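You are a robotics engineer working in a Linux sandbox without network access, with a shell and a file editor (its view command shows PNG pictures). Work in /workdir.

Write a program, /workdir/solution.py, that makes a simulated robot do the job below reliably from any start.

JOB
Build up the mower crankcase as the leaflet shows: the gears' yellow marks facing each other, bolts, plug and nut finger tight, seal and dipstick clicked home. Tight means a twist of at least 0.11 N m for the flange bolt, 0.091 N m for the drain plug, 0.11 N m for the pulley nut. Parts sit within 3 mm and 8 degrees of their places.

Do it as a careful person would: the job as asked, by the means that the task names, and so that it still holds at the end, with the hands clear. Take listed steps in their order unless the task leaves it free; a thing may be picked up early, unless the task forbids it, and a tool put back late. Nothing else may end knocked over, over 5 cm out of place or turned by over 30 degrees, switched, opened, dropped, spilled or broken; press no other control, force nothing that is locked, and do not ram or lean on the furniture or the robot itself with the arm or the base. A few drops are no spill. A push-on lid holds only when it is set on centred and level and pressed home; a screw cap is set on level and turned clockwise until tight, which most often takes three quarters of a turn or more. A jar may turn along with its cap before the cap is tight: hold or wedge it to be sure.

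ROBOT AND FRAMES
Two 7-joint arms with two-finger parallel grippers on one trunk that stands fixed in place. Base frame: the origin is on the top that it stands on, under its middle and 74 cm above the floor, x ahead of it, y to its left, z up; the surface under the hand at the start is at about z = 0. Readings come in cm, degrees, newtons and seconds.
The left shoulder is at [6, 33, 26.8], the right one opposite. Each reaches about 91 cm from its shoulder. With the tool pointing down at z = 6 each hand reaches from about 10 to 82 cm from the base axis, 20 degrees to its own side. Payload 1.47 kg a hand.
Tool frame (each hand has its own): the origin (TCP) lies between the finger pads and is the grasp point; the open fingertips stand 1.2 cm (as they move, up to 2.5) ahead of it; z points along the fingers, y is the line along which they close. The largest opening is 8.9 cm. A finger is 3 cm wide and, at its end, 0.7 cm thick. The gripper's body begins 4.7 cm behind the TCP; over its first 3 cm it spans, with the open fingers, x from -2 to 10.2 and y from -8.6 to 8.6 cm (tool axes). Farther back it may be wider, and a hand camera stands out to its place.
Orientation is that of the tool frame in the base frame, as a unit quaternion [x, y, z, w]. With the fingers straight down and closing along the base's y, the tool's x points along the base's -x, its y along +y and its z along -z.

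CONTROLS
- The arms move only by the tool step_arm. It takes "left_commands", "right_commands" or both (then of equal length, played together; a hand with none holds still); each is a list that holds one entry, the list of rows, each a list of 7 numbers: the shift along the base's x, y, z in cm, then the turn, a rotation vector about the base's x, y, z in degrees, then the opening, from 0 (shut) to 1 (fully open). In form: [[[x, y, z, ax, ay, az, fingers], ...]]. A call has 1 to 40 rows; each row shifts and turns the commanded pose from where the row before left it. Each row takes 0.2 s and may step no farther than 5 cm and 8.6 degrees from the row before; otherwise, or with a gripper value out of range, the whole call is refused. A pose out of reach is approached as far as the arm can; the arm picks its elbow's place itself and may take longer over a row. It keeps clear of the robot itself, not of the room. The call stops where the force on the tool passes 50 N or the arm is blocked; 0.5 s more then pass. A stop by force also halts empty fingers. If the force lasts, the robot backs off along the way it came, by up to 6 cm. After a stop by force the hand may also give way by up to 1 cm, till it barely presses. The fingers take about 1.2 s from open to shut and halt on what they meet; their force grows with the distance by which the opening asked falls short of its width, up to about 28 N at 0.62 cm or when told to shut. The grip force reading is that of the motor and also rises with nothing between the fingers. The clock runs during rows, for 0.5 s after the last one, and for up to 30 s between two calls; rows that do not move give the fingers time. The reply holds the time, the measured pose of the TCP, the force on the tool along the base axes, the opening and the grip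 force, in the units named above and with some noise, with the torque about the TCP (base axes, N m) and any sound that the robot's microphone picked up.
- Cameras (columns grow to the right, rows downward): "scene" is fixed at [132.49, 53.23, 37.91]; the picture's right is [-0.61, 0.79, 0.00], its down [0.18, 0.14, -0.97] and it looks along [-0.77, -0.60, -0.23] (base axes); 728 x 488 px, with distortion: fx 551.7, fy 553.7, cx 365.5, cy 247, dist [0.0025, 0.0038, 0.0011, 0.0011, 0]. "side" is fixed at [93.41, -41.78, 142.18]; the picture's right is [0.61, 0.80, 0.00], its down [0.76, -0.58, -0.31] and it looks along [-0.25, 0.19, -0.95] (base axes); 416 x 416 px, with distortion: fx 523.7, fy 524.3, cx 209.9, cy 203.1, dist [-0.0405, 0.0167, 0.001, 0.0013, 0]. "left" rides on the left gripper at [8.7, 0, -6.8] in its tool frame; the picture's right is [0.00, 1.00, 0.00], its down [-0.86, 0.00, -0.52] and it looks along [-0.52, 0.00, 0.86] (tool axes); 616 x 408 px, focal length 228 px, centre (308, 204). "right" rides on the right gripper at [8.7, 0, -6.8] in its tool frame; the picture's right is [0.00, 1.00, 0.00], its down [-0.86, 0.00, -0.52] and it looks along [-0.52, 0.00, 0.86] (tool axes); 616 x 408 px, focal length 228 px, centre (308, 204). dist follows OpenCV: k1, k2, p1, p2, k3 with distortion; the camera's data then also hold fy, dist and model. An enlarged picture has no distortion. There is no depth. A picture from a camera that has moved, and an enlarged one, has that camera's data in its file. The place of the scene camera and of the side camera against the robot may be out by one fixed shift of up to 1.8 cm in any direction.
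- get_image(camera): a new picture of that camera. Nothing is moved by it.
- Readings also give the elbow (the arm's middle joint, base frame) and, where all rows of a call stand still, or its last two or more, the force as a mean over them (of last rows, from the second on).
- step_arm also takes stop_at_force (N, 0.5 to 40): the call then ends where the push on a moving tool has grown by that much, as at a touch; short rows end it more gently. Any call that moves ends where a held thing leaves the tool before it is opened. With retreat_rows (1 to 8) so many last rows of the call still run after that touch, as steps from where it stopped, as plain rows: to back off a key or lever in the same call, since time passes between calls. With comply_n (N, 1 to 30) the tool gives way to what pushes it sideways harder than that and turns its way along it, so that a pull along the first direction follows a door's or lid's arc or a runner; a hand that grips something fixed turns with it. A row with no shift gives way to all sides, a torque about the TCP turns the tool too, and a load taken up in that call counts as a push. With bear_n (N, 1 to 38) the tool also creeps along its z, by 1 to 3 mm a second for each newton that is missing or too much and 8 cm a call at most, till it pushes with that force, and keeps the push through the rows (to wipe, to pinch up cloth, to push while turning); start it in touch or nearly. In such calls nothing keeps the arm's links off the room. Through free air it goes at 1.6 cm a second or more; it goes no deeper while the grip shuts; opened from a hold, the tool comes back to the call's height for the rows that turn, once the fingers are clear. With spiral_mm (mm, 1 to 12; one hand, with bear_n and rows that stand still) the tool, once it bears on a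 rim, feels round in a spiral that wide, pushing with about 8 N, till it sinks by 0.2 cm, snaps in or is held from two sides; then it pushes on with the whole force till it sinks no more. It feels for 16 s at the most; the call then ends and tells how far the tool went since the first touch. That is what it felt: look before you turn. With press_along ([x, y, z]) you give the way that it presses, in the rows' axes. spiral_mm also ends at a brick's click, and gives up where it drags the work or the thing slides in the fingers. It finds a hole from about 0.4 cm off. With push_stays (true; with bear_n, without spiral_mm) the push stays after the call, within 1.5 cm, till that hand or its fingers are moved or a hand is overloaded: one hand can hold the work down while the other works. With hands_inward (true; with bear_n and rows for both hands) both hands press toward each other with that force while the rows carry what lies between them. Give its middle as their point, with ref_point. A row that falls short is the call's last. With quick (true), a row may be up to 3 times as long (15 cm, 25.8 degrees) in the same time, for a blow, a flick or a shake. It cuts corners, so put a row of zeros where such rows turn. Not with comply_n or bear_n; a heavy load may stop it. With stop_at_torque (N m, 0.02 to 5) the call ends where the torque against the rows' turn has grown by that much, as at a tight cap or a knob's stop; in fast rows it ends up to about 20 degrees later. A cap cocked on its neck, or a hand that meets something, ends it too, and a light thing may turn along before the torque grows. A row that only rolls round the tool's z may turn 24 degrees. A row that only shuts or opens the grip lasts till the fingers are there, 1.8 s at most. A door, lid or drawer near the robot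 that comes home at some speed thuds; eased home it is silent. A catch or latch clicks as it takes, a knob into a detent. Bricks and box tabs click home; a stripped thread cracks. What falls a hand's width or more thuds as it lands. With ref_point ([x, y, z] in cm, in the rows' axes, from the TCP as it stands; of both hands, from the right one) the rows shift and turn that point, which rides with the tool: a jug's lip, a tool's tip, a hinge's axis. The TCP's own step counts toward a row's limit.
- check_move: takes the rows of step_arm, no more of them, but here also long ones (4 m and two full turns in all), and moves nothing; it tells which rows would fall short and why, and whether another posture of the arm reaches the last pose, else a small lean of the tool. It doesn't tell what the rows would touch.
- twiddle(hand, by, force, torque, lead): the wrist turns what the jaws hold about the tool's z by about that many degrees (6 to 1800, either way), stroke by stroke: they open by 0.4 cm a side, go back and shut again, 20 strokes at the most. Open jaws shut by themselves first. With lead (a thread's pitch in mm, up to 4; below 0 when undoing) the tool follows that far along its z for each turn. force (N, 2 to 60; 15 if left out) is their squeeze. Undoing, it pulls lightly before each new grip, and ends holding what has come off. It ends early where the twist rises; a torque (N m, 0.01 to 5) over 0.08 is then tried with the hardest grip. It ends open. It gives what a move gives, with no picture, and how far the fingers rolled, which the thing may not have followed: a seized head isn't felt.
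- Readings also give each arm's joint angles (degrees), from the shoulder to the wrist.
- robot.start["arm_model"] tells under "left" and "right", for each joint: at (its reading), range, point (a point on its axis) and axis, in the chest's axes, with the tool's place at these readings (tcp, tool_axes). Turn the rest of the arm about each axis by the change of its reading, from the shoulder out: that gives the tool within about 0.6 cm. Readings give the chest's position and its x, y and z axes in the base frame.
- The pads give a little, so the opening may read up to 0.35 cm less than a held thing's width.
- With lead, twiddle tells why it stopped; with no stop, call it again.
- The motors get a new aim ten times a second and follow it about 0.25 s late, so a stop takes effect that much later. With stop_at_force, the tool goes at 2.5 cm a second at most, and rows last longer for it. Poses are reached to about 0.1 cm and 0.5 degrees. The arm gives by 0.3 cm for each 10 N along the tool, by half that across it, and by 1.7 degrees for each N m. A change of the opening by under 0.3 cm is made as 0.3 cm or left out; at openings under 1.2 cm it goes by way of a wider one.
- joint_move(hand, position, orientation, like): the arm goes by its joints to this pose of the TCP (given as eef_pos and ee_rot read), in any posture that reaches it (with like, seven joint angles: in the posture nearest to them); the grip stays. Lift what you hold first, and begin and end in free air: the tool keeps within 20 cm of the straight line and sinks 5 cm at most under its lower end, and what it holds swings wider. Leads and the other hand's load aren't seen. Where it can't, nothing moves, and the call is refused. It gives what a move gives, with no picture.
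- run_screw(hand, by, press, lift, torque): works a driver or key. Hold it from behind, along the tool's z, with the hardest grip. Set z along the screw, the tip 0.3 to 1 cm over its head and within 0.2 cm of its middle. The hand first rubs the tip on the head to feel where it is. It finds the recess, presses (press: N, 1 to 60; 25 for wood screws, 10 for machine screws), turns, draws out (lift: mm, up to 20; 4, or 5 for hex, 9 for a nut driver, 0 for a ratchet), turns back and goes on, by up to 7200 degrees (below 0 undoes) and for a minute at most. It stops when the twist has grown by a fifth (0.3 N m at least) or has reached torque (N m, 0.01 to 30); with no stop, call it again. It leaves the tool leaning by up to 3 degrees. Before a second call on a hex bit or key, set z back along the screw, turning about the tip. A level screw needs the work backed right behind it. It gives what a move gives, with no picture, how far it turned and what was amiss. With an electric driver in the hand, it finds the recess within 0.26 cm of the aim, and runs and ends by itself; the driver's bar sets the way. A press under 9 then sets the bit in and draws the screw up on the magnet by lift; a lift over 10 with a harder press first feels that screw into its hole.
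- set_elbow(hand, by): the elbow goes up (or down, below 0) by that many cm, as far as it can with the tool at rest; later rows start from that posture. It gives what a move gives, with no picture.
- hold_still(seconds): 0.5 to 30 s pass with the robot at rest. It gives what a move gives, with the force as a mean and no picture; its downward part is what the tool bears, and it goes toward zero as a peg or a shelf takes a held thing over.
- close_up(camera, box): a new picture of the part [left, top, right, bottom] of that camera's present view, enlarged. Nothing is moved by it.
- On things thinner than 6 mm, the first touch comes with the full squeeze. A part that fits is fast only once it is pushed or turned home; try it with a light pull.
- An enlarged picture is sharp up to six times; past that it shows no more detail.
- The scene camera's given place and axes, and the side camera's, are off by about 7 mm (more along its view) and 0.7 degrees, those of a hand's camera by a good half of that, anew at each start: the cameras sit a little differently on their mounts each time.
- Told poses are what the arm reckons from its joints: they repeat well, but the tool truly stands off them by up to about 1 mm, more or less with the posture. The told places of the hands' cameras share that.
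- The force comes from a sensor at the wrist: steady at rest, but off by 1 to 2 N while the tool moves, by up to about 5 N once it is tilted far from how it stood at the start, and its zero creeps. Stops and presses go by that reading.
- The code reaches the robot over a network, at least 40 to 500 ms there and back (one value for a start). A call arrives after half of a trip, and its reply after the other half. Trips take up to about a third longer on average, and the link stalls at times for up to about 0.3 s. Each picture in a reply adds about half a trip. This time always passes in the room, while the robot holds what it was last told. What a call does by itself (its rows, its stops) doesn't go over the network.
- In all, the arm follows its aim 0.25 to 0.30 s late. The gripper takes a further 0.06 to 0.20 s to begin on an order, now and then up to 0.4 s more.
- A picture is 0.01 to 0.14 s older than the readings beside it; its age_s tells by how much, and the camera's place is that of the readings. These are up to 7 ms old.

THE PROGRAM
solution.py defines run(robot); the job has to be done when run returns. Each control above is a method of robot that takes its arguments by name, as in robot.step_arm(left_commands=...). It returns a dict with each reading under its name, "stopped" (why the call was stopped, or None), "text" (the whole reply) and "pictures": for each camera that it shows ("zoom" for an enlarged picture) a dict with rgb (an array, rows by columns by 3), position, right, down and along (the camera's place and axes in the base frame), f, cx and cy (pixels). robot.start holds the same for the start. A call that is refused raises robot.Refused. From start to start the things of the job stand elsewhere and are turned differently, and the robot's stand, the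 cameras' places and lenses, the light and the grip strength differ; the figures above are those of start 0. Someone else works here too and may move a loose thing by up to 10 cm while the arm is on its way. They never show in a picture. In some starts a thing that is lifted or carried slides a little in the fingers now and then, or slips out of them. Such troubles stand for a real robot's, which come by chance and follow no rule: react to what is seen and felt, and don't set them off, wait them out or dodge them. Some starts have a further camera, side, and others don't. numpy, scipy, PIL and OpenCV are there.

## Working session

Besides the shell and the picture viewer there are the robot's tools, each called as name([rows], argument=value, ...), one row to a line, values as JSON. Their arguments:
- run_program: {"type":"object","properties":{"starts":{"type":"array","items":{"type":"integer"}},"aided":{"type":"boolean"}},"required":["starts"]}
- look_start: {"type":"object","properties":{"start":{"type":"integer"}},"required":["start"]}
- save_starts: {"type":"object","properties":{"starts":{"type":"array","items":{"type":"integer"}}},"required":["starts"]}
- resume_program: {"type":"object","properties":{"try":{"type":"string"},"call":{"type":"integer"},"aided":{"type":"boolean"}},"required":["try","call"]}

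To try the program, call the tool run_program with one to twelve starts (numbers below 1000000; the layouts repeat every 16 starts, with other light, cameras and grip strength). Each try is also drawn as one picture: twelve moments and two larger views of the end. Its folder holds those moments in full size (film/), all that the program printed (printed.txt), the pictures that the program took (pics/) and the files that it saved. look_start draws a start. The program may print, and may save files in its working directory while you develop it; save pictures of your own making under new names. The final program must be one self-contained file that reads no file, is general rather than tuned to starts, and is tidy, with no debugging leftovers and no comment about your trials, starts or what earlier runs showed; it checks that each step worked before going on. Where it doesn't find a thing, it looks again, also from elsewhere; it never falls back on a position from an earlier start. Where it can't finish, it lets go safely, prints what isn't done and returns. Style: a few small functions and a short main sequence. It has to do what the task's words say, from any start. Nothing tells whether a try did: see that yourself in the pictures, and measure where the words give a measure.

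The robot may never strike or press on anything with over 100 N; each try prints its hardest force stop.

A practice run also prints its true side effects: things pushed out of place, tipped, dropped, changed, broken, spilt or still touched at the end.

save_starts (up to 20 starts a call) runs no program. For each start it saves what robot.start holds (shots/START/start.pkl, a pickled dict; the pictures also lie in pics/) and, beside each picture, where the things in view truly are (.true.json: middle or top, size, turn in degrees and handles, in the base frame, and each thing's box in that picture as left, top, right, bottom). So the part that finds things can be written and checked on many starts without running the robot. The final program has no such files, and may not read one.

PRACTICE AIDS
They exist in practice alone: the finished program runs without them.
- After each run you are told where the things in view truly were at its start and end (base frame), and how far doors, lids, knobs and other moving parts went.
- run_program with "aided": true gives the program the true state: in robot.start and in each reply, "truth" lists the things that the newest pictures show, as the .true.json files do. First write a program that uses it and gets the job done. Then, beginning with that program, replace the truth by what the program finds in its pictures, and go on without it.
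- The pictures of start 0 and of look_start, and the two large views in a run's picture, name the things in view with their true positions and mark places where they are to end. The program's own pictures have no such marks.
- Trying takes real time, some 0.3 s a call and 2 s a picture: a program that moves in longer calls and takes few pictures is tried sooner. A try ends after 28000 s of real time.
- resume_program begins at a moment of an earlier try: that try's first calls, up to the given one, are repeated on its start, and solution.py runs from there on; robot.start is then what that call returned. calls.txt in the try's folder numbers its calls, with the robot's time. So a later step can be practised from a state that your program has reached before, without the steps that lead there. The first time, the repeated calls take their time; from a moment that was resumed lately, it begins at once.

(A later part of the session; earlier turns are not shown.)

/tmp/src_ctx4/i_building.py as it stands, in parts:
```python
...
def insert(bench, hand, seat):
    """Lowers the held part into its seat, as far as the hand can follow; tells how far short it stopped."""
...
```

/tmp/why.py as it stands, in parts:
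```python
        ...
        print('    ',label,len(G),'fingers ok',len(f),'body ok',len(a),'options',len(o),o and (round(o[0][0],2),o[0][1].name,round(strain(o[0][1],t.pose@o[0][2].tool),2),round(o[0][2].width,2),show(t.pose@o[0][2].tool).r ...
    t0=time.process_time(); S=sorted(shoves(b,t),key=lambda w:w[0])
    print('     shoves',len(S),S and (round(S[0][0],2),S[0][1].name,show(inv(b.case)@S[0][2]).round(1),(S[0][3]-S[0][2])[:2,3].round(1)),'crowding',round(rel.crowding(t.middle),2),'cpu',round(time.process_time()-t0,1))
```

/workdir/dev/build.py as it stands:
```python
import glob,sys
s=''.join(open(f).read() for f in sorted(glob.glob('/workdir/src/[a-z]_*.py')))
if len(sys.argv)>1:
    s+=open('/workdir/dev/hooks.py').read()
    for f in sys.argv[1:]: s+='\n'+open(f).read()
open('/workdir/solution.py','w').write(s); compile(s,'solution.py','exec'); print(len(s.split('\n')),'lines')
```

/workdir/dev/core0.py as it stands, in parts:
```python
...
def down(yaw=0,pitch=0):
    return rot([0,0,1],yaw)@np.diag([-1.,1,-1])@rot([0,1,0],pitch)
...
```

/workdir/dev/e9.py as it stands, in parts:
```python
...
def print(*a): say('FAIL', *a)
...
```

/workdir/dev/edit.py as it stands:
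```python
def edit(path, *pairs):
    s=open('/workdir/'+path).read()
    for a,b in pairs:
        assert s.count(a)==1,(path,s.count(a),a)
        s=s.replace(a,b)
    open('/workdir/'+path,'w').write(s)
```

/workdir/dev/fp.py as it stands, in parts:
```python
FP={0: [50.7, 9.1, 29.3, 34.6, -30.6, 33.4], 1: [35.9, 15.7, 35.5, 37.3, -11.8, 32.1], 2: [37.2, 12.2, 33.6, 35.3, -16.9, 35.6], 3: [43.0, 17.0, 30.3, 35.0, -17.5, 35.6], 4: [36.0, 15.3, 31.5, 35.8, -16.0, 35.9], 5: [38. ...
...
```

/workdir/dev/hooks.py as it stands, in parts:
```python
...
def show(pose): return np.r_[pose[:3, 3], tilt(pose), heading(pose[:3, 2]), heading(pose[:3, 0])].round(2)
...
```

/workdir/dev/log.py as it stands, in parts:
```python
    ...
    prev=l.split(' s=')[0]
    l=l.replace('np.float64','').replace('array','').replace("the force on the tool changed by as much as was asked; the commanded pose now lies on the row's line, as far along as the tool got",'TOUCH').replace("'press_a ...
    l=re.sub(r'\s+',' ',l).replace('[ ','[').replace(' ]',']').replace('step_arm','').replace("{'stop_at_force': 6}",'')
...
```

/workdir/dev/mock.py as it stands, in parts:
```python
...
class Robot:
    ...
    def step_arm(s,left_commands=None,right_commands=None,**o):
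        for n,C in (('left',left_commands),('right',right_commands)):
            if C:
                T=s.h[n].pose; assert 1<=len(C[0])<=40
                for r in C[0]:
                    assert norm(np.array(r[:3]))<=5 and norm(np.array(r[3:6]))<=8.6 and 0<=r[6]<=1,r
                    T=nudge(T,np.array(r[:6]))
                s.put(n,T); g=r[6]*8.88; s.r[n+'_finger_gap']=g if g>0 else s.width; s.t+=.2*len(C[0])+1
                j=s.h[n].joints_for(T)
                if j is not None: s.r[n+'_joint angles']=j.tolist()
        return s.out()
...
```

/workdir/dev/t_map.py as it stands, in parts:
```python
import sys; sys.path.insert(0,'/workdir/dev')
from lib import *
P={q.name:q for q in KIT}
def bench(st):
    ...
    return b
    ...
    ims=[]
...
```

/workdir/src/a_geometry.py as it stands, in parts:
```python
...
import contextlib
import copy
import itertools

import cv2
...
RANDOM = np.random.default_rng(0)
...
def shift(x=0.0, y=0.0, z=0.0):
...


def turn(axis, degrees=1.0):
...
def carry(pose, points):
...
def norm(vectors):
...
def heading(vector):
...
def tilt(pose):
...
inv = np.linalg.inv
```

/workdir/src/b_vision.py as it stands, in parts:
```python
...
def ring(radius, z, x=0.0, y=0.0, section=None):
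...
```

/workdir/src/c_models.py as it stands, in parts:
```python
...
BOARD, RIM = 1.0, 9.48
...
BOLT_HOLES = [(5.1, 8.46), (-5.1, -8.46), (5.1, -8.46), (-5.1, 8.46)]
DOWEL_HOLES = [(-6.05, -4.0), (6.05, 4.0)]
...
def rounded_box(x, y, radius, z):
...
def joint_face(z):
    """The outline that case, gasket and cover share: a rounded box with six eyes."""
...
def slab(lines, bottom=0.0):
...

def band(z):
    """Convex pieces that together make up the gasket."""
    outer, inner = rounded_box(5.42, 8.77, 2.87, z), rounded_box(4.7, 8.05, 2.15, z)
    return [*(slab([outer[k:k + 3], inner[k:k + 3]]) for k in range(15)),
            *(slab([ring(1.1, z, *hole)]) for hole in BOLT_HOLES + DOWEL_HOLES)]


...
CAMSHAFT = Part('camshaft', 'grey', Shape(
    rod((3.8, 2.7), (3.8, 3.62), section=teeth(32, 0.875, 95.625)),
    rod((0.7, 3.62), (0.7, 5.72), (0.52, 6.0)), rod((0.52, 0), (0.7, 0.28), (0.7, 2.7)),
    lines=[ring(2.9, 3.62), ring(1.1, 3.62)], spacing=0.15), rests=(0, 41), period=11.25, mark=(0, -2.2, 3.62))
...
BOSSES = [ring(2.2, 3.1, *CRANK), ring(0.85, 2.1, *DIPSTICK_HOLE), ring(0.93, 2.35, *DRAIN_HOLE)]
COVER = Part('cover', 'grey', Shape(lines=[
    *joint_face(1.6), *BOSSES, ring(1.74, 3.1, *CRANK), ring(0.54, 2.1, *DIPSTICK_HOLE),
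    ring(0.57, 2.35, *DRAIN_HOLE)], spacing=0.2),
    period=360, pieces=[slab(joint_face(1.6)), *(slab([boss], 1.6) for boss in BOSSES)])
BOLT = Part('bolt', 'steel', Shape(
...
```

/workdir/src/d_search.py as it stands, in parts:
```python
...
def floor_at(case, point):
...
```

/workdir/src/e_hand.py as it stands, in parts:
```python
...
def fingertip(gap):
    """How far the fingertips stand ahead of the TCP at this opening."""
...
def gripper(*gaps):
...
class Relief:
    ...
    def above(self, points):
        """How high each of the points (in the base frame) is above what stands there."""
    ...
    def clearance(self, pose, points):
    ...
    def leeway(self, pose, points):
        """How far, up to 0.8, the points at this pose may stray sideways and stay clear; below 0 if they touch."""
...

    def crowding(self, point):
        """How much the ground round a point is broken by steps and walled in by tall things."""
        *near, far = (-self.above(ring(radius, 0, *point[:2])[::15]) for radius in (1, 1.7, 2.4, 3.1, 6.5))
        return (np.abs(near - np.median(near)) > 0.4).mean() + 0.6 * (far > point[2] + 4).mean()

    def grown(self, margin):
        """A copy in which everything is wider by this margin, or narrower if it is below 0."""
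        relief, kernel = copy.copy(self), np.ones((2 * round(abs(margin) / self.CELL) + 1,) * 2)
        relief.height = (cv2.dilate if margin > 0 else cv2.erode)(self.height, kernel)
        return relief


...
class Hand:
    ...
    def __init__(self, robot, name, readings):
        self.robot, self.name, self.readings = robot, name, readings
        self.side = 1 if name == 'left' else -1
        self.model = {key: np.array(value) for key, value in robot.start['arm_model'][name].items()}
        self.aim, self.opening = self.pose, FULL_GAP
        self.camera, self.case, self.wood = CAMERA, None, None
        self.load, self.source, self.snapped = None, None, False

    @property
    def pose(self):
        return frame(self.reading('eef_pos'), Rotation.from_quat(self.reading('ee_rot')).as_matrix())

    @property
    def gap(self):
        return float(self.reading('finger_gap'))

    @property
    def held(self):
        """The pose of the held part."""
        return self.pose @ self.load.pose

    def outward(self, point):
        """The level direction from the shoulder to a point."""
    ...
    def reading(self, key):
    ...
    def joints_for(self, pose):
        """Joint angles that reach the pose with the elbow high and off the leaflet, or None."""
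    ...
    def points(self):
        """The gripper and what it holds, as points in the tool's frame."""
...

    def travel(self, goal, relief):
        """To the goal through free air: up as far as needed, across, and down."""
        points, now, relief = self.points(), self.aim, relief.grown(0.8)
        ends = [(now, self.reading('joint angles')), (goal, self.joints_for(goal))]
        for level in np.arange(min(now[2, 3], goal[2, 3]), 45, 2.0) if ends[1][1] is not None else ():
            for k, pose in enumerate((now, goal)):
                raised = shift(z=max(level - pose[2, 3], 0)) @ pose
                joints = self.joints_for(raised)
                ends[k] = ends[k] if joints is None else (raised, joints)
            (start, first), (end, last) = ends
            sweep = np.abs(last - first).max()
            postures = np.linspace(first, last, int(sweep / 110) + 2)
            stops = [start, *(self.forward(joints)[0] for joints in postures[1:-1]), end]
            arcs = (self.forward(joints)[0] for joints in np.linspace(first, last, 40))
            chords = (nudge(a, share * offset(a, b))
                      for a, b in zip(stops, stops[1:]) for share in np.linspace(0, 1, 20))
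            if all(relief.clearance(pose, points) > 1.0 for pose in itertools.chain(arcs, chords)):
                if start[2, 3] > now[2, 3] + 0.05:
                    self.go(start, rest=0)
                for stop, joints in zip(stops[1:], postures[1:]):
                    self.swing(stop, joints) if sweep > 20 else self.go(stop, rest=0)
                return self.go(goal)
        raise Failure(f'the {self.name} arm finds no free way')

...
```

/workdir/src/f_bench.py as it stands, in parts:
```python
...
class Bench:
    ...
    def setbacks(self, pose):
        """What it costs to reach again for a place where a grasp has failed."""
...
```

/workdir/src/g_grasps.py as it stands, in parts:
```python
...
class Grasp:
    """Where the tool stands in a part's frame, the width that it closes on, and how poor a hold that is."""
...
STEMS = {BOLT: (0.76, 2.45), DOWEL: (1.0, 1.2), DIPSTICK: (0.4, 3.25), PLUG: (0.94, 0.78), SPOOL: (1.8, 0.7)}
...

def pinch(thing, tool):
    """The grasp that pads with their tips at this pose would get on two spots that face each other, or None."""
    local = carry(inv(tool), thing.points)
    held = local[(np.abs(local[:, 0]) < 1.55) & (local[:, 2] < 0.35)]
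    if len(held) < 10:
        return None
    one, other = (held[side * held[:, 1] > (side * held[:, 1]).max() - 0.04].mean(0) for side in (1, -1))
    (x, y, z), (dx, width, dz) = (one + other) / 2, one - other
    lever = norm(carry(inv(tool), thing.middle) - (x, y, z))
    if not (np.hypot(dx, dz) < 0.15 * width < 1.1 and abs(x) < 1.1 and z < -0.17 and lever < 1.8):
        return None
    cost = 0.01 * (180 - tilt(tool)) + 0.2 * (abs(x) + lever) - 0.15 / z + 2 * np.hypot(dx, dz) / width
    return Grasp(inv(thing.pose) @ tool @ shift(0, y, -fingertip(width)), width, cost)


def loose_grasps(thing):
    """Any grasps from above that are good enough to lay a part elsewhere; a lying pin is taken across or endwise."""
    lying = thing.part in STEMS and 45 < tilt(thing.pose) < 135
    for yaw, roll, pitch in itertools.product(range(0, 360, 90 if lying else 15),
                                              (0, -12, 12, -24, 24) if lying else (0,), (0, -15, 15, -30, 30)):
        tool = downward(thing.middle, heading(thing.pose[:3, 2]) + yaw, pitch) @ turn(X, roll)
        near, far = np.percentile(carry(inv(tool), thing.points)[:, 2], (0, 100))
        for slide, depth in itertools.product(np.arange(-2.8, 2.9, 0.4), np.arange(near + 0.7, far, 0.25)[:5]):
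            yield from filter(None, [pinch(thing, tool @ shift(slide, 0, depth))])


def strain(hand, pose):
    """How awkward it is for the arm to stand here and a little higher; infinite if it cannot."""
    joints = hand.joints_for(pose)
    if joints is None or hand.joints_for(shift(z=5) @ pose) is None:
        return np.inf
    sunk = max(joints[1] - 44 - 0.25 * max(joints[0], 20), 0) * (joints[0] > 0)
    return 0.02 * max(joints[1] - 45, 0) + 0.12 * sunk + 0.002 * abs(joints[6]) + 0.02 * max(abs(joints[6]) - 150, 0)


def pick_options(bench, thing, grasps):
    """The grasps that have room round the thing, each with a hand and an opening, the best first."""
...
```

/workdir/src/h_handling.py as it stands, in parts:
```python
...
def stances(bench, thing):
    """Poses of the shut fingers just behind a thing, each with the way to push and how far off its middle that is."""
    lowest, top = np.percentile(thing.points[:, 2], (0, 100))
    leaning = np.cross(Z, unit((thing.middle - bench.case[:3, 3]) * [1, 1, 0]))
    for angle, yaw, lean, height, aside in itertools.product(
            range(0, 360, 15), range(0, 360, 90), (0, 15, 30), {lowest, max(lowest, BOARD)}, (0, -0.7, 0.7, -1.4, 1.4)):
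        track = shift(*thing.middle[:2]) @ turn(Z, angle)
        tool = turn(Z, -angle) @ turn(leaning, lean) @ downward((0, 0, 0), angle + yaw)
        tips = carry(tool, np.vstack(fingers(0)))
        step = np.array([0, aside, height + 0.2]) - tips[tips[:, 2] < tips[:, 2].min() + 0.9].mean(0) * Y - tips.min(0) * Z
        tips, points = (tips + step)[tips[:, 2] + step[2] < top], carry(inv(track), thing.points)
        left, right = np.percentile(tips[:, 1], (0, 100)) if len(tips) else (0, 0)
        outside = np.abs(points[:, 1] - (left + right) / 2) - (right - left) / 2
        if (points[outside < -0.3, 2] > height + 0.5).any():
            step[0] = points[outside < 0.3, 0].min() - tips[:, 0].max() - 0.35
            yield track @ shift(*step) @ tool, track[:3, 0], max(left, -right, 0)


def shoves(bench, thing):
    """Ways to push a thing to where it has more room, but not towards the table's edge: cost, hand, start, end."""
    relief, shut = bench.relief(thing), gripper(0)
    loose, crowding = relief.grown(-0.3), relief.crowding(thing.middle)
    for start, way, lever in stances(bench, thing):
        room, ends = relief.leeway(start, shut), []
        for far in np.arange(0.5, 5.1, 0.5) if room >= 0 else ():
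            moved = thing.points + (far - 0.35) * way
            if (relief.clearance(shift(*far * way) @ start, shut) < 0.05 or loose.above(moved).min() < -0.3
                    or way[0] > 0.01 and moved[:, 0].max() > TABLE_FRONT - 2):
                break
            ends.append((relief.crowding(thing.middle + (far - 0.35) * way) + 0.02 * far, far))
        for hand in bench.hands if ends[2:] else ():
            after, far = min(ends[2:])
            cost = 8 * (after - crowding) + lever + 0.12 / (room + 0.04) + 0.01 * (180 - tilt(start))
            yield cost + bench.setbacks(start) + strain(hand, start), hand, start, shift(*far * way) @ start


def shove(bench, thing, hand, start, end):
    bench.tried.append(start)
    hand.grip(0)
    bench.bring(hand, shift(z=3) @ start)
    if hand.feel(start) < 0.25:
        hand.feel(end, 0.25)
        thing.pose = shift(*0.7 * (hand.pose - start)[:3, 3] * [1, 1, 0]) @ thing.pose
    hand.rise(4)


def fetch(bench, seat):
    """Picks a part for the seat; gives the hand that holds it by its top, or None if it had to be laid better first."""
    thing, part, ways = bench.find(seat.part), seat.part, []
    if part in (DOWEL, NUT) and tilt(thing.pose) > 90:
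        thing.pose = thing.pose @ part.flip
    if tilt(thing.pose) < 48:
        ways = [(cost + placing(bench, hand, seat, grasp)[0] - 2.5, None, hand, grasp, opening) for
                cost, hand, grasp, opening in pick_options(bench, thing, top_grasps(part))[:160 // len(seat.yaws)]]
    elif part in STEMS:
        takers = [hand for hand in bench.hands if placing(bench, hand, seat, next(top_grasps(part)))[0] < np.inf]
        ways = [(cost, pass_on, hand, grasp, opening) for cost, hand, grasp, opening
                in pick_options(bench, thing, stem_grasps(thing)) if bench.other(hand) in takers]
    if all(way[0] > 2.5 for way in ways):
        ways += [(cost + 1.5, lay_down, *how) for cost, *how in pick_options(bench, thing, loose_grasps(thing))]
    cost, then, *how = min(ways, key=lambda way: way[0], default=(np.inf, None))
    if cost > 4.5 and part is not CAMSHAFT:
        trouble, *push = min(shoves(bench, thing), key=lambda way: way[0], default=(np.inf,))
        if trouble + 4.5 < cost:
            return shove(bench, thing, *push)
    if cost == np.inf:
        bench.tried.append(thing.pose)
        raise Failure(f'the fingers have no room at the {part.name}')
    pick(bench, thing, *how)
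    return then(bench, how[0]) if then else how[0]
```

```bash
cd /workdir && python3 - <<'E'
import sys; sys.path.insert(0,'dev')
from edit import edit
edit('src/a_geometry.py',("import copy\n","import copy\nimport functools\n"))
edit('src/c_models.py',("""def band(z):
    \"\"\"Convex pieces that together make up the gasket.\"\"\"
    outer, inner = rounded_box(5.42, 8.77, 2.87, z), rounded_box(4.7, 8.05, 2.15, z)
    return [*(slab([outer[k:k + 3], inner[k:k + 3]]) for k in range(15)),
            *(slab([ring(1.1, z, *hole)]) for hole in BOLT_HOLES + DOWEL_HOLES)]
""","""def eyes(z):
    return [slab([ring(1.1, z, *hole)]) for hole in BOLT_HOLES + DOWEL_HOLES]


def band(z):
    \"\"\"Convex pieces that together make up the gasket.\"\"\"
    outer, inner = rounded_box(5.42, 8.77, 2.87, z), rounded_box(4.7, 8.05, 2.15, z)
    return [slab([outer[k:k + 3], inner[k:k + 3]]) for k in range(15)] + eyes(z)
"""),("""    period=360, pieces=[slab(joint_face(1.6)), *(slab([boss], 1.6) for boss in BOSSES)])""",
"""    period=360, pieces=[slab([rounded_box(5.42, 8.77, 2.87, 1.6)]), *eyes(1.6), *(slab([boss], 1.6) for boss in BOSSES)])"""))
s=open('src/e_hand.py').read()
a=s.index('    def crowding'); b=s.index('    def grown')
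open('src/e_hand.py','w').write(s[:a]+s[b:])
s=open('src/g_grasps.py').read()
a=s.index('def pinch'); b=s.index('def strain')
s=s[:a]+'''def pinch(thing, tool):
    """The grasp that pads with their tips at this pose would get on two spots that face each other, or None."""
    within = inv(tool) @ thing.pose
    local = carry(within, thing.part.points)
    held = local[(np.abs(local[:, 0]) < 1.55) & (local[:, 2] < 0.35)]
    if len(held) < 10:
        return None
    one, other = (held[side * held[:, 1] > (side * held[:, 1]).max() - 0.04].mean(0) for side in (1, -1))
    (x, y, z), (dx, width, dz) = (one + other) / 2, one - other
    lever, skew = norm(carry(within, thing.part.middle) - (x, y, z)), np.hypot(dx, dz) / (width + 1e-6)
    if not (skew < 0.3 and 0.3 < width < 7.3 and abs(x) < 1.1 and z < -0.17 and lever < 1.8):
        return None
    cost = 0.01 * (180 - tilt(tool)) + 0.2 * (abs(x) + lever) - 0.15 / z + 3 * skew
    return Grasp(inv(within) @ shift(0, y, -fingertip(width)), width, cost)


def loose_grasps(thing):
    """Any grasps from above that are good enough to lay a part elsewhere; a lying pin is taken across or endwise."""
    lying, (lowest, top) = thing.part in STEMS and 45 < tilt(thing.pose) < 135, thing.span
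    for yaw, roll, pitch in itertools.product(range(0, 360, 90 if lying else 15),
                                              (0, -12, 12, -24, 24) if lying else (0,), (0, -12, 12, -24, 24)):
        track = shift(*thing.middle[:2]) @ turn(Z, heading(thing.pose[:3, 2]) + yaw)
        tool = turn(Y, 180 + pitch) @ turn(X, roll)
        for slide, height in itertools.product(np.arange(-2.8, 2.9, 0.4), np.arange(lowest + 0.13, top - 0.4, 0.25)[-6:]):
            grasp = pinch(thing, track @ shift(slide, 0, height + 1.25 * np.abs(tool[2, :2]).sum()) @ tool)
            if grasp:
                yield grasp


'''+s[b:]
open('src/g_grasps.py','w').write(s)
edit('src/d_search.py',("""    @property
    def on_case(self):""","""    @property
    def span(self):
        \"\"\"The heights of its lowest and its highest point.\"\"\"
        return np.percentile(self.points[:, 2], (0, 100))

    @property
    def on_case(self):"""))
s=open('src/h_handling.py').read()
a=s.index('def shoves'); b=s.index('def shove(')
s=s[:a]+'''def shoves(bench, thing, grasps):
    """Ways to push a thing, but off nothing, to where more of the grasps have room: cost, hand, start and end."""
    relief, shut, middle, options = bench.relief(thing), gripper(0), thing.middle, []
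    narrow, wide = relief.grown(-0.3), relief.grown(0.2)
    tries = np.array([carry(shift(*middle) @ turn(Z, RANDOM.normal(0, 20)) @ shift(*-middle) @ thing.pose @ grasp.tool,
                            gripper(grasp.width + 0.7)[::5]) for grasp in RANDOM.choice(grasps, 300)])

    @functools.cache
    def chance(x, y):
        return np.sqrt((wide.above(tries + (x, y, 0)).min(1) > 0).mean())

    for start, way, lever in stances(bench, thing):
        room, ends = relief.leeway(start, shut), []
        for far in np.arange(0, 5.1, 0.5) if room >= 0 else ():
            end, ahead = shift(*(far + 0.35) * way) @ start, middle + (far + 0.8) * way
            if (relief.clearance(end, shut) < 0.05 or narrow.above(thing.points + far * way).min() < -0.3
                    or way[0] > 0.01 and (floor_at(bench.case, ahead) < BOARD or thing.on_case)):
                break
            ends.append((0.1 * far - 8 * chance(*np.round(2 * far * way[:2]) / 2), end))
        if ends[2:]:
            cost, end = min(ends[2:], key=lambda option: option[0])
            cost += 8 * chance(0, 0) + lever + 0.12 / (room + 0.04) + 0.01 * (180 - tilt(start))
            options.append((cost + bench.setbacks(start), start, end))
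    return [(cost + strain(hand, start), hand, start, end)
            for cost, start, end in sorted(options, key=lambda option: option[0])[:60] for hand in bench.hands]


'''+s[b:]
s=s.replace("lowest, top = np.percentile(thing.points[:, 2], (0, 100))","lowest, top = thing.span")
s=s.replace("""    if all(way[0] > 2.5 for way in ways):
        ways += [(cost + 1.5, lay_down, *how) for cost, *how in pick_options(bench, thing, loose_grasps(thing))]
""","""    grasps = list(loose_grasps(thing)) if all(way[0] > 2.5 for way in ways) else []
    ways += [(cost + 1.5, lay_down, *how) for cost, *how in pick_options(bench, thing, grasps)]
""").replace("""    if cost > 4.5 and part is not CAMSHAFT:
        trouble, *push = min(shoves(bench, thing), key""","""    if cost > 4.5 and grasps and part not in (CAMSHAFT, COVER):
        trouble, *push = min(shoves(bench, thing, grasps), key""")
open('src/h_handling.py','w').write(s)
E
sed -i "s/S=sorted(shoves(b,t),/S=sorted(shoves(b,t,list(loose_grasps(t))),/; s/,'crowding',round(rel.crowding(t.middle),2)//" /tmp/why.py; time python3 /tmp/why.py | sed 's/np.float64//g'
```

```text
1 dipstick (10, 2) base [59.7 12.1  2. ] top heading 86
     stem cpu 0.2 150 fingers ok 1 body ok 1 options 1 ((4.63), 'left', (0.13), 0.4, array([166., 131., -96.]))
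     loose cpu 1.6 676 fingers ok 216 body ok 66 options 64 ((0.76), 'left', (0.03), (5.8), array([168., 176.,  -4.]))
     shoves 120 ((0.68), 'left', array([   9.8,    6.6,    3.9,  165. , -168.3,   -0.4]), array([ 0. , -1.3])) cpu 3.7
5 bolt (10.4, 7.7) base [59.9  7.7  1.8] top heading -66
     stem cpu 0.2 150 fingers ok 0 body ok 0 options 0 []
     loose cpu 0.4 338 fingers ok 0 body ok 0 options 0 []
     shoves 60 ((-1.03), 'left', array([  10.6,    4.2,    3.7,  180. , -165. ,   15. ]), array([-1. ,  3.7])) cpu 1.8
5 bolt (12, 0) base [61.5  0.   1.7] top heading -30
     stem cpu 0.1 150 fingers ok 0 body ok 0 options 0 []
     loose cpu 0.4 362 fingers ok 0 body ok 0 options 0 []
     shoves 120 ((-2.41), 'right', array([   9.6,   -1.4,    3.9,  165. , -179.9,   -0. ]), array([3.4, 0. ])) cpu 4.8
12 bolt (10.6, -1.4) base [60.1  8.6  1.8] top heading 15
     stem cpu 0.1 150 fingers ok 32 body ok 0 options 0 []
     loose cpu 0.4 354 fingers ok 14 body ok 3 options 3 ((2.16), 'left', (0.66), (0.74), array([ 156., -165.,   15.]))
     shoves 120 ((-0.78), 'left', array([ 14.4,  -1.4,   3.6, 180. , 180. ,  -0. ]), array([-1.4,  0. ])) cpu 2.8
12 bolt (12.3, 9.9) base [61.8 19.9  1.8] top heading -164
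     stem cpu 0.2 150 fingers ok 0 body ok 0 options 0 []
     loose cpu 0.4 344 fingers ok 2 body ok 1 options 1 ((4.53), 'left', (0.05), (1.48), array([ 168., -164.,   16.]))
     shoves 120 ((-0.76), 'left', array([  15.9,   11.2,    3.7,  180. , -150. ,   30. ]), array([-1.6, -0.9])) cpu 2.5
2 bolt (17.3, 12.7) base [66.8 17.7  0.7] top heading 89
     stem cpu 0.2 150 fingers ok 3 body ok 3 options 0 []
     loose cpu 0.6 354 fingers ok 20 body ok 17 options 17 ((0.99), 'left', (0.05), (3.78), array([180., 157.,  -1.]))
     shoves 120 ((0.14), 'left', array([ 18. ,   9.7,   3.6, 180. , 180. ,  -0. ]), array([0. , 1.8])) cpu 7.2
6 bolt (10.8, 9.3) base [60.3 19.3  1.7] top heading -2
     stem cpu 0.2 150 fingers ok 38 body ok 3 options 2 ((2.21), 'left', (0.53), 0.76, array([ 158., -112.,  172.]))
     loose cpu 0.5 352 fingers ok 16 body ok 7 options 4 ((1.45), 'left', (0.02), (0.73), array([168., 178.,  -2.]))
     shoves 120 ((-0.82), 'left', array([  10.2,    7.4,    4. ,  150. , -139.4,   11.6]), array([-1.4,  5.2])) cpu 3.2
15 bolt (5.3, 14.5) base [54.8  4.5  1.8] top heading -170
     stem cpu 0.1 150 fingers ok 2 body ok 0 options 0 []
     loose cpu 0.6 380 fingers ok 40 body ok 17 options 34 ((0.71), 'right', (0.12), (3.79), array([180., -76., 100.]))
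     shoves 120 ((-1.84), 'right', array([   1.6,   14.1,    3.7,  180. , -105. ,   75. ]), array([ 4.7, -1.3])) cpu 3.0
15 bolt (13.8, 3.8) base [63.3 -6.2  1.7] top heading 116
     stem cpu 0.1 150 fingers ok 0 body ok 0 options 0 []
     loose cpu 0.4 352 fingers ok 0 body ok 0 options 0 []
     shoves 120 ((-1.42), 'right', array([ 10.5,   5.4,   3.6, 180. , 165. , -15. ]), array([ 1.8, -0.5])) cpu 5.2
12 nut (16.8, 37.9) base [66.3 47.9  1. ] top heading -4
     loose cpu 1.2 724 fingers ok 30 body ok 30 options 22 ((1.71), 'left', (0.03), (1.67), array([180., 157.,  -4.]))
     top cpu 0.1 18 fingers ok 4 body ok 2 options 0 []
     shoves 120 ((-4.84), 'left', array([ 18.2,  36. ,   3.6, 180. , 180. ,  -0. ]), array([0. , 5.4])) cpu 8.1
real	0m57.935s
user	0m57.509s
sys	0m0.264s
```

```bash
cd /workdir && python3 dev/build.py dev/fp.py dev/e9.py && printf '%s\n' 1 2 5 6 9 12 13 15 | xargs -P2 -I{} sh -c 'MOCK=mock{} timeout 280 python3 dev/mock.py {} L 2>&1 | tail -2 | tr "\n" " " | sed "s/^/{}: /"; echo; grep -h "FAIL\|SHOVE \|LAY DOWN\|GAVE" runs/mock{}/out.txt | uniq -c | cut -c1-150 | head -20| sed "s/^/   {}: /"'
```

```text
2016 lines
2: bad [15] last 19 
   2:       2  LAY DOWN bolt
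   2:      14 FAIL the dipstick is nowhere to be seen; trying again
   2:       1 GAVE UP the dipstick could not be built in
   2:       1  LAY DOWN nut
   2:       1 FAIL cpu 46.462606917 robot s 2183.60000000002
1: bad [] last 19 
   1:       1  LAY DOWN bolt
   1:       1  SHOVE bolt [ 64.56  23.38   1.92 110.79 -45.14  87.77] tool [ 66.48  25.1    3.63 180.   180.    -0.  ] by [ 0.   -3.35]
   1:       1  LAY DOWN bolt
   1:       1  LAY DOWN dipstick
   1:       1  LAY DOWN nut
   1:       1 FAIL cpu 62.671138022 robot s 2254.200000000012
5: bad [10, 11, 12] last 12 
   5:       1  SHOVE bolt [ 59.95   0.92   1.28  77.88 -29.96  29.17] tool [  59.1    -1.38    3.87  165.   -179.93   -0.  ] by [3.35 0.  ]
   5:      14 FAIL the right arm finds no free way; trying again
   5:       1 GAVE UP the bolt could not be built in
   5:      14 FAIL the right arm finds no free way; trying again
   5:       1 GAVE UP the bolt could not be built in
   5:      14 FAIL the right arm finds no free way; trying again
   5:       1 GAVE UP the bolt could not be built in
   5:       1 FAIL cpu 34.152023781000004 robot s 842.6000000000012
6: bad [] last 19 
   6:       2  LAY DOWN bolt
   6:       1  LAY DOWN nut
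   6:       1 FAIL cpu 50.750591746 robot s 2159.2000000000126
9: bad [] last 19 
   9:       2  LAY DOWN bolt
   9:       1 FAIL cpu 49.125260116999996 robot s 2106.200000000013
12: bad [] last 19 
   12:       3  LAY DOWN bolt
   12:       1  LAY DOWN drain plug
   12:       1  LAY DOWN nut
   12:       1 FAIL cpu 58.741809734 robot s 2317.0000000000136
13: bad [13, 15] last 19 
   13:      14 FAIL the bolt is nowhere to be seen; trying again
   13:       1 GAVE UP the bolt could not be built in
   13:      14 FAIL the dipstick is nowhere to be seen; trying again
   13:       1 GAVE UP the dipstick could not be built in
   13:       2  LAY DOWN nut
   13:       1 FAIL cpu 60.374443464 robot s 2117.4000000000256
15: bad [6, 7] last 19 
   15:      14 FAIL the fingers have no room at the dowel; trying again
   15:       1 GAVE UP the dowel could not be built in
   15:      14 FAIL the fingers have no room at the dowel; trying again
   15:       1 GAVE UP the dowel could not be built in
   15:       1  LAY DOWN bolt
   15:       1  SHOVE bolt [  64.05   -7.81    1.32   78.07  115.59 -167.48] tool [  60.12   -5.07    3.91  165.   -164.5   -15.88] by [ 1.3  -0.35]
   15:       1  LAY DOWN bolt
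   15:       1  LAY DOWN drain plug
   15:       1 FAIL cpu 120.750835016 robot s 2498.6000000000145
```

```bash
cd /workdir && grep -n -A14 "SHOVE " runs/mock5/out.txt | cut -c1-220; cat > /tmp/t.py <<'E'
import sys; sys.path.insert(0,'/workdir/dev')
from t_map import *
b=bench(5); h=b.hands[1]
for z in range(4,40,3):
    T=shift(62.45,-1.38,z)@turn(Y,15)@turn(Y,180)@turn(Z,180)
    j=h.joints_for(T); print(z,show(T),None if j is None else j.round())
E
python3 /tmp/t.py
```

```text
830: SHOVE bolt [ 59.95   0.92   1.28  77.88 -29.96  29.17] tool [  59.1    -1.38    3.87  165.   -179.93   -0.  ] by [3.35 0.  ]
831-  #438 t=767 r step_arm[1]  grip<shove<shove<fetch p=[61.51  0.01  9.02] f=[0. 0. 0.] g=4.300000000000001 j=[ 31.  43.   0. -89.] w=29 
832-  #439 t=768 r step_arm[1]  go<go<travel p=[61.51  0.01 10.87] f=[0. 0. 0.] g=4.300000000000001 j=[ 31.  41.   0. -89.] w=29 
833-  #440 t=772 r joint_move  swing<travel<bring<shove<shove p=[60.47 -0.79 10.67] f=[0. 0. 0.] g=4.300000000000001 j=[ 29.  45.   0. -32.] w=29 
834-  #441 t=776 r joint_move  swing<travel<bring<shove<shove p=[59.1  -1.38 10.87] f=[0. 0. 0.] g=4.300000000000001 j=[28. 48.  0. 26.] w=29 
835-  #442 t=778 r step_arm[3]  go<go<travel p=[59.1  -1.38  6.87] f=[0. 0. 0.] g=4.300000000000001 j=[28. 51.  0. 26.] w=29 
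836-     off [ 0.  0.  0. -0.  0.  0.]
837-  #443 t=781 r step_arm[8] {'stop_at_force': 6} feel<shove<shove p=[59.1  -1.38  3.87] f=[0. 0. 0.] g=4.300000000000001 j=[28. 53.  0. 25.] w=29 
838-  #444 t=785 r step_arm[15] {'stop_at_force': 6} feel<shove<shove p=[62.45 -1.38  3.87] f=[0. 0. 0.] g=4.300000000000001 j=[28. 53.  0. 25.] w=29 
839-  #445 t=786 r step_arm[3]  go<go<rise p=[62.45 -1.38  7.87] f=[0. 0. 0.] g=4.300000000000001 j=[28. 53.  0. 25.] w=29 
840- SHOVED [ 62.29   0.92   1.28  77.88 -29.96  29.17]
841-FAIL the right arm finds no free way; trying again
842-  #446 t=788 r step_arm[6]  recover<install p=[62.45 -1.38 11.87] f=[0. 0. 0.] g=4.300000000000001 j=[28. 53.  0. 25.] w=29 
843-FAIL the right arm finds no free way; trying again
844-  #447 t=791 r step_arm[6]  recover<install p=[62.45 -1.38 15.87] f=[0. 0. 0.] g=4.300000000000001 j=[28. 53.  0. 25.] w=30 
4 [ 62.45  -1.38   4.   165.   180.     0.  ] None
7 [ 62.45  -1.38   7.   165.   180.     0.  ] None
10 [ 62.45  -1.38  10.   165.   180.     0.  ] None
13 [ 62.45  -1.38  13.   165.   180.     0.  ] None
16 [ 62.45  -1.38  16.   165.   180.     0.  ] None
19 [ 62.45  -1.38  19.   165.   180.     0.  ] None
22 [ 62.45  -1.38  22.   165.   180.     0.  ] None
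25 [ 62.45  -1.38  25.   165.   180.     0.  ] None
28 [ 62.45  -1.38  28.   165.   180.     0.  ] None
31 [ 62.45  -1.38  31.   165.   180.     0.  ] None
34 [ 62.45  -1.38  34.   165.   180.     0.  ] None
37 [ 62.45  -1.38  37.   165.   180.     0.  ] None
```

```bash
cd /workdir && python3 - <<'E'
import sys; sys.path.insert(0,'dev')
from edit import edit
edit('src/e_hand.py',("""    def travel(self, goal, relief):
        \"\"\"To the goal through free air: up as far as needed, across, and down.\"\"\"
        points, now, relief = self.points(), self.aim, relief.grown(0.8)
        ends = [(now, self.reading('joint angles')), (goal, self.joints_for(goal))]
        for level in np.arange(min(now[2, 3], goal[2, 3]), 45, 2.0) if ends[1][1] is not None else ():
            for k, pose in enumerate((now, goal)):
                raised = shift(z=max(level - pose[2, 3], 0)) @ pose
                joints = self.joints_for(raised)
                ends[k] = ends[k] if joints is None else (raised, joints)
            (start, first), (end, last) = ends
""","""    def raised(self, pose, level, relief):
        \"\"\"The pose lifted to this level, aslant if it is else out of reach, and the joints for it; or None.\"\"\"
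        for slant in (0, 0.3, 0.6):
            step = max(level - pose[2, 3], 0) * (Z - slant * self.outward(pose[:3, 3]))
            joints = self.joints_for(shift(*step) @ pose)
            way = (shift(*share * step) @ pose for share in np.linspace(0, 1, 12) if slant)
            if joints is not None and all(relief.clearance(at, self.points()) > 0 for at in way):
                return shift(*step) @ pose, joints
        return None

    def travel(self, goal, relief):
        \"\"\"To the goal through free air: up as far as needed, across, and down.\"\"\"
        points, now, relief = self.points(), self.aim, relief.grown(0.8)
        ends = [(now, self.reading('joint angles')), (goal, self.joints_for(goal))]
        for level in np.arange(min(now[2, 3], goal[2, 3]), 45, 2.0) if ends[1][1] is not None else ():
            ends = [self.raised(pose, level, relief) or last for pose, last in zip((now, goal), ends)]
            (start, first), (end, last) = ends
"""))
edit('src/h_handling.py',("return [(cost + strain(hand, start), hand, start, end)","return [(cost + max(strain(hand, start), strain(hand, end)), hand, start, end)"))
edit('dev/mock.py',("g=r[6]*8.88; s.r[n+'_finger_gap']=g if g>0 else s.width;","g=r[6]*8.88; s.r[n+'_finger_gap']=g if g>0 else s.width*(not any(f.function in ('shove','press') for f in __import__('inspect').stack(0)));"))
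E
python3 dev/t_loose.py 31 21 | cut -c1-100;  python3 dev/build.py dev/fp.py dev/e9.py && printf '%s\n' 5 15 | xargs -P2 -I{} sh -c 'MOCK=mock{} timeout 280 python3 dev/mock.py {} L 2>&1 | tail -2 | tr "\n" " " | sed "s/^/{}: /"; echo; grep -h "FAIL\|SHOVE \|LAY DOWN\|GAVE" runs/mock{}/out.txt | uniq -c | cut -c1-150 | head -20| sed "s/^/   {}: /"'
```

```text
31 bearing   0.45 [  3.3 -37.2   1.    0.  -26.8] low 0.97
31 dipstick  0.65 [ -3.3  19.1   2.   88.6 -16.6] low 1.10
31 drain plu 0.58 [ 17.7  35.4   1.2 104.4  -2.5] low -0.08
31 bolt     ? 0.25 [ 16.9 -22.7   0.    0.    0. ] low 0.00
31 bolt      0.49 [ -8.2  13.5   1.4  78.1 100.1] low 1.04
31 bolt      0.43 [   7.    14.9    1.4   77.  -170.2] low 1.09
31 bolt      0.50 [  6.4  19.6   1.3  80.8 -31. ] low 0.80
31 bolt      0.48 [ 14.5   2.3   1.3  77.9 115.7] low 0.96
31 nut       0.43 [ 10.9  29.2   1.1   0.  156.9] low 1.07
31 dowel     0.50 [  18.4   -0.6    0.4   89.1 -175.9] low -0.10
31 count 20 missing ['dowel', 'bolt']
21 bearing   0.44 [  6.3 -33.1   1.    0.   51.8] low 1.02
21 dipstick  0.69 [ 15.6  10.7   2.1  89.9 169.3] low 1.08
21 seal      0.73 [ 2.3 41.8  0.7 25.2 90.2] low 0.03
21 bolt      0.46 [ 13.7  20.5   1.4  78.3 -56. ] low 1.02
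21 bolt      0.48 [ -6.3  15.7   1.4  78.6 -55.3] low 0.98
21 bolt      0.41 [  9.7   9.3   1.4  78.2 -66.6] low 1.04
21 bolt      0.51 [ 10.4   0.9   1.3  77.8 -30.1] low 0.93
21 nut       0.59 [ 12.4  37.8   1.    0.  106.9] low 0.99
21 dowel     0.59 [16.8  4.9  0.1  0.  49.7] low 0.07
21 dowel     0.72 [ 10.1 -10.2   1.    2.3 -80.3] low 0.98
21 count 20 missing []
2023 lines
15: bad [7] last 19 
   15:      14 FAIL the dowel is nowhere to be seen; trying again
   15:       1 GAVE UP the dowel could not be built in
   15:       1  LAY DOWN bolt
   15:       1  SHOVE bolt [  64.05   -7.81    1.31   77.89  115.6  -167.66] tool [  66.11   -8.03    3.63  180.   -135.     45.  ] by [-0.95  0.95]
   15:       1  LAY DOWN bolt
   15:       1  LAY DOWN drain plug
   15:       1 FAIL cpu 65.370334052 robot s 2288.0000000000177
5: bad [] last 19 
   5:       1  SHOVE bolt [ 59.95   0.92   1.28  77.77 -29.97  28.91] tool [  65.17    0.51    3.63  180.   -150.     30.  ] by [-2.47 -1.43]
   5:       2  LAY DOWN bolt
   5:       1  SHOVE bolt [ 59.2    9.37   1.39  78.16 -66.48  -7.82] tool [  60.69    4.2     3.93  165.   -143.51   29.77] by [-1.92  3.33]
   5:       1  LAY DOWN bolt
   5:       1  LAY DOWN dipstick
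   5:       1 FAIL cpu 65.93662965200001 robot s 2207.600000000012
```

```bash
cd /workdir && for d in runs/021_* runs/022_*; do echo $d $(grep "^END" $d/out.txt) $(stat -c %y $d/out.txt | cut -c12-19); done
```

```text
runs/021_start0 18:20:43
runs/021_start1 16:43:27
runs/021_start10 18:24:57
runs/021_start13 17:48:43
runs/021_start14 18:40:06
runs/021_start3 17:32:48
runs/021_start4 18:21:19
runs/021_start8 18:01:34
runs/022_start10 19:11:09
runs/022_start13 19:15:43
runs/022_start4 19:15:50
```

```bash
cd /workdir && for d in runs/021_* runs/022_*; do echo $d $(grep -o "t=[0-9]* .* w=[0-9]*" $d/out.txt | tail -1 | sed 's/ .* w=/ w=/') $(stat -c %y $d/out.txt | cut -c12-19); done; ls -la --time-style=full-iso runs/021_start4 | head; ls -la --time-style=full-iso /tmp/src_021 | head -4
```

```text
runs/021_start0 18:20:43
runs/021_start1 16:43:27
runs/021_start10 18:24:57
runs/021_start13 17:48:43
runs/021_start14 18:40:06
runs/021_start3 17:32:48
runs/021_start4 18:21:19
runs/021_start8 18:01:34
runs/022_start10 t=282 w=441 19:11:09
runs/022_start13 t=390 w=715 19:15:43
runs/022_start4 t=389 w=722 19:15:50
total 110436
drwxr-xr-x  4 agent agent      4096 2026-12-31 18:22:35.073489609 +0000 .
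drwxr-xr-x 80 agent agent      4096 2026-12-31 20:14:37.165735296 +0000 ..
-rw-r--r--  1 agent agent     28846 1970-01-01 00:00:00.000000000 +0000 calls.txt
drwxr-xr-x  2 agent agent      4096 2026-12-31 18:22:34.629489592 +0000 film
-rw-r--r--  1 agent agent   1712057 1970-01-01 00:00:00.000000000 +0000 film.png
-rw-r--r--  1 agent agent    239215 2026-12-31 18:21:19.931943638 +0000 out.txt
drwxr-xr-x  2 agent agent     20480 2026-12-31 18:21:15.754638517 +0000 pics
-rw-r--r--  1 agent agent        15 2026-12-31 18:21:16.216501430 +0000 printed.txt
-rw-r--r--  1 agent agent     85437 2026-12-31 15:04:15.590516964 +0000 solution.py
total 104
drwxr-xr-x 2 agent agent  4096 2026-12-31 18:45:59.125283042 +0000 .
drwxrwxrwt 8 root  root   4096 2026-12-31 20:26:24.240742307 +0000 ..
-rw-r--r-- 1 agent agent  1857 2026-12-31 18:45:59.125015242 +0000 a_geometry.py
```

run_program(starts=[34,37,44,47])

```text
start 34: the program ran to its end; ended at 2870 s after 1368 calls; force stops 0; side effects: none; picture: runs/023_start34/film.png
truly, at the start (base frame, cm): crank gear middle [64.2, -35.7, 1.9], turned -140.0 degrees; camshaft middle [62.1, -20.6, 4.0], turned 17.0 degrees; governor gear middle [62.0, -11.5, 1.7], turned 90.0 degrees; governor spool middle [52.7, -18.0, 1.9], turned -27.0 degrees; thrust washer middle [54.5, -11.5, 2.0], turned 90.0 degrees; crank bearing middle [55.0, -30.8, 1.6], turned -170.0 degrees; dowel pin middle [63.3, -0.9, 2.0], turned -36.0 degrees; dowel pin middle [66.7, 8.9, 0.5], turned -90.0 degrees; case gasket middle [41.5, -22.5, 2.1], turned 90.0 degrees; sump cover middle [41.5, 32.4, 2.6], turned 90.0 degrees; drive pulley middle [55.1, 26.1, 2.0], turned 43.0 degrees; pulley washer middle [54.5, 38.0, 2.1],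 turned 90.0 degrees; flange bolt middle [63.9, 4.3, 1.7], turned 18.0 degrees; flange bolt middle [40.7, 18.4, 1.7], turned 45.0 degrees; flange bolt middle [64.3, 12.3, 1.7], turned 43.0 degrees; flange bolt middle [66.8, 17.6, 0.7], turned -4.0 degrees
truly, at the end (base frame, cm): crank gear middle [49.5, 3.2, 8.5], turned 91.0 degrees; camshaft middle [49.6, 8.6, 7.9], turned 89.0 degrees; governor gear middle [49.6, -0.4, 8.3], turned -22.0 degrees; governor spool middle [49.6, -0.4, 9.9], turned -114.0 degrees; thrust washer middle [49.6, 3.1, 9.5], turned 150.0 degrees; crank bearing middle [49.5, 3.1, 10.2], turned -83.0 degrees; dowel pin middle [55.6, 9.0, 9.9], turned 175.0 degrees; dowel pin middle [43.5, 1.0, 9.7], turned 130.0 degrees; case gasket middle [49.5, 5.0, 9.6], turned 90.0 degrees; sump cover middle [49.5, 5.0, 11.2], turned 90.0 degrees; drive pulley middle [49.5, 3.2, 14.5], turned 92.0 degrees; pulley washer middle [49.6, 3.2, 15.6], turned 59.0 degrees; flange bolt middle [54.6, -3.4, 10.6], turned 23.0 degrees; flange bolt middle [44.4, -3.5, 10.6], turned 35.0 degrees; flange bolt middle [54.6, 13.5, 10.6], turned -66.0 degrees; flange bolt middle [44.4, 13.4, 10.6], turned 166.0 degrees
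bad [] last 19

start 37: the program ran to its end; ended at 3282 s after 1873 calls; force stops 0; side effects: none; picture: runs/023_start37/film.png
truly, at the start (base frame, cm): crank gear middle [62.5, -40.1, 1.9], turned 140.0 degrees; camshaft middle [64.6, -27.6, 4.0], turned 153.0 degrees; governor gear middle [54.5, -21.6, 1.7], turned 86.0 degrees; governor spool middle [42.1, -40.3, 1.9], turned -147.0 degrees; thrust washer middle [54.5, -16.5, 2.0], turned 90.0 degrees; crank bearing middle [55.9, -33.1, 1.6], turned 13.0 degrees; dowel pin middle [66.3, 5.0, 1.2], turned 130.0 degrees; dowel pin middle [59.6, -10.3, 2.2], turned -68.0 degrees; case gasket middle [41.5, -27.5, 2.1], turned 90.0 degrees; sump cover middle [41.5, 27.3, 2.6], turned 90.0 degrees; drive pulley middle [54.0, 25.7, 2.0], turned -159.0 degrees; pulley washer middle [54.5, 33.0, 2.1], turned 90.0 degrees; flange bolt middle [61.5, 0.0, 1.7], turned 105.0 degrees; flange bolt middle [59.9, 7.7, 1.7], turned 69.0 degrees; flange bolt middle [44.2, 14.2, 1.7], turned 170.0 degrees; flange bolt middle [64.2, 19.1, 1.7], turned 79.0 degrees
truly, at the end (base frame, cm): crank gear middle [49.6, -1.8, 8.5], turned 89.0 degrees; camshaft middle [49.6, 3.6, 7.9], turned 90.0 degrees; governor gear middle [49.6, -5.4, 8.3], turned 45.0 degrees; governor spool middle [49.6, -5.5, 9.9], turned 152.0 degrees; thrust washer middle [49.6, -1.8, 9.5], turned 148.0 degrees; crank bearing middle [49.6, -1.8, 10.4], turned 72.0 degrees; dowel pin middle [43.6, -4.0, 9.7], turned 129.0 degrees; case gasket middle [49.6, 0.0, 9.6], turned 90.0 degrees; sump cover middle [49.6, 0.0, 11.2], turned 90.0 degrees; drive pulley middle [49.5, -1.8, 14.5], turned 90.0 degrees; pulley washer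 middle [49.5, -1.8, 15.6], turned 60.0 degrees; flange bolt middle [54.7, 8.5, 10.6], turned -56.0 degrees; flange bolt middle [59.9, 9.2, 1.7], turned 64.0 degrees; flange bolt middle [44.5, -8.4, 10.6], turned 3.0 degrees; flange bolt middle [54.7, -8.4, 10.6], turned 19.0 degrees; oil seal middle [49.6, -1.8, 12.7], turned 137.0 degrees
bad [13] last 19

start 44: the program ran to its end; ended at 6210 s after 3106 calls; force stops 0; side effects: none; picture: runs/023_start44/film.png
truly, at the start (base frame, cm): crank gear middle [63.7, -22.2, 1.9], turned 85.0 degrees; camshaft middle [59.0, -15.0, 4.2], turned 90.0 degrees; governor gear middle [62.0, -6.5, 1.7], turned 90.0 degrees; governor spool middle [61.2, -29.1, 1.9], turned 142.0 degrees; thrust washer middle [54.5, -6.5, 2.0], turned 90.0 degrees; crank bearing middle [54.0, -27.9, 1.6], turned 122.0 degrees; dowel pin middle [66.1, -10.9, 1.2], turned 75.0 degrees; dowel pin middle [66.1, -0.6, 1.2], turned 36.0 degrees; case gasket middle [41.5, -17.5, 2.1], turned 90.0 degrees; sump cover middle [39.8, 39.2, 2.6], turned 64.0 degrees; drive pulley middle [55.3, 35.0, 2.0], turned 90.0 degrees; pulley washer middle [54.5, 43.0, 2.1], turned 90.0 degrees; flange bolt middle [60.1, 8.6, 1.7], turned -120.0 degrees; flange bolt middle [61.9, 19.9, 1.7], turned -29.0 degrees; flange bolt middle [47.1, 23.7, 1.7], turned 46.0 degrees; flange bolt middle [66.2, 18.1, 1.2], turned -13.0 degrees
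truly, at the end (base frame, cm): crank gear middle [49.6, 8.2, 8.5], turned 87.0 degrees; camshaft middle [49.5, 13.6, 7.9], turned 94.0 degrees; governor gear middle [49.5, 4.6, 8.3], turned 89.0 degrees; governor spool middle [49.6, 4.6, 9.9], turned 82.0 degrees; thrust washer middle [49.5, 8.2, 9.5], turned 122.0 degrees; crank bearing middle [49.5, 8.1, 10.2], turned -177.0 degrees; dowel pin middle [43.4, 6.0, 9.7], turned 102.0 degrees; dowel pin middle [55.6, 14.0, 9.7], turned 77.0 degrees; case gasket middle [49.5, 10.0, 9.6], turned 90.0 degrees; sump cover middle [49.5, 10.0, 11.2], turned 90.0 degrees; drive pulley middle [49.5, 8.2, 14.5], turned 91.0 degrees; pulley washer middle [49.6, 8.2, 15.6], turned 59.0 degrees; flange bolt middle [54.6, 18.5, 10.6], turned -2.0 degrees; flange bolt middle [54.6, 1.6, 10.6], turned -24.0 degrees; flange bolt middle [44.4, 1.6, 10.6], turned 102.0 degrees; flange bolt middle [44.4, 18.5, 10.6], turned 116.0 degrees
bad [] last 19

start 47: the program ran to its end; ended at 3736 s after 1927 calls; force stops 0; side effects: none; picture: runs/023_start47/film.png
truly, at the start (base frame, cm): crank gear middle [64.3, -44.2, 1.9], turned 37.0 degrees; camshaft middle [59.0, -35.0, 4.2], turned 90.0 degrees; governor gear middle [62.0, -26.5, 1.7], turned 90.0 degrees; governor spool middle [47.2, -50.2, 1.9], turned 161.0 degrees; thrust washer middle [54.5, -26.5, 2.0], turned 90.0 degrees; crank bearing middle [52.8, -47.2, 1.6], turned -54.0 degrees; dowel pin middle [66.4, -32.6, 1.2], turned 59.0 degrees; dowel pin middle [66.7, -10.6, 0.5], turned 94.0 degrees; case gasket middle [41.5, -37.5, 2.1], turned 90.0 degrees; sump cover middle [40.0, 23.8, 2.6], turned -68.0 degrees; drive pulley middle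 [55.3, 15.0, 2.0], turned 90.0 degrees; pulley washer middle [54.5, 23.0, 2.1], turned 90.0 degrees; flange bolt middle [63.3, -6.1, 1.7], turned -19.0 degrees; flange bolt middle [41.1, 5.3, 1.7], turned -125.0 degrees; flange bolt middle [54.8, 4.7, 1.7], turned 54.0 degrees; flange bolt middle [57.5, 8.6, 1.7], turned -168.0 degrees
truly, at the end (base frame, cm): crank gear middle [49.5, -11.8, 8.5], turned 91.0 degrees; camshaft middle [58.2, -7.4, 3.9], turned 81.0 degrees; governor gear middle [49.5, -15.4, 8.3], turned 0.0 degrees; governor spool middle [49.5, -15.5, 9.9], turned 99.0 degrees; thrust washer middle [49.5, -11.8, 9.5], turned 179.0 degrees; crank bearing middle [49.6, -11.8, 10.2], turned 35.0 degrees; dowel pin middle [43.5, -14.0, 9.7], turned 74.0 degrees; dowel pin middle [55.6, -6.0, 9.7], turned -132.0 degrees; case gasket middle [49.5, -10.0, 9.6], turned 90.0 degrees; sump cover middle [49.5, -10.0, 11.2], turned 90.0 degrees; drive pulley middle [49.5, -11.8, 14.5], turned 91.0 degrees; pulley washer middle [49.5, -11.8, 15.6], turned 60.0 degrees; flange bolt middle [63.0, -5.6, 1.7], turned -20.0 degrees; flange bolt middle [54.6, -1.5, 10.6], turned -7.0 degrees; flange bolt middle [44.4, -18.4, 10.6], turned -52.0 degrees; flange bolt middle [54.6, -18.4, 10.6], turned 62.0 degrees
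bad [1, 13] last 19
```

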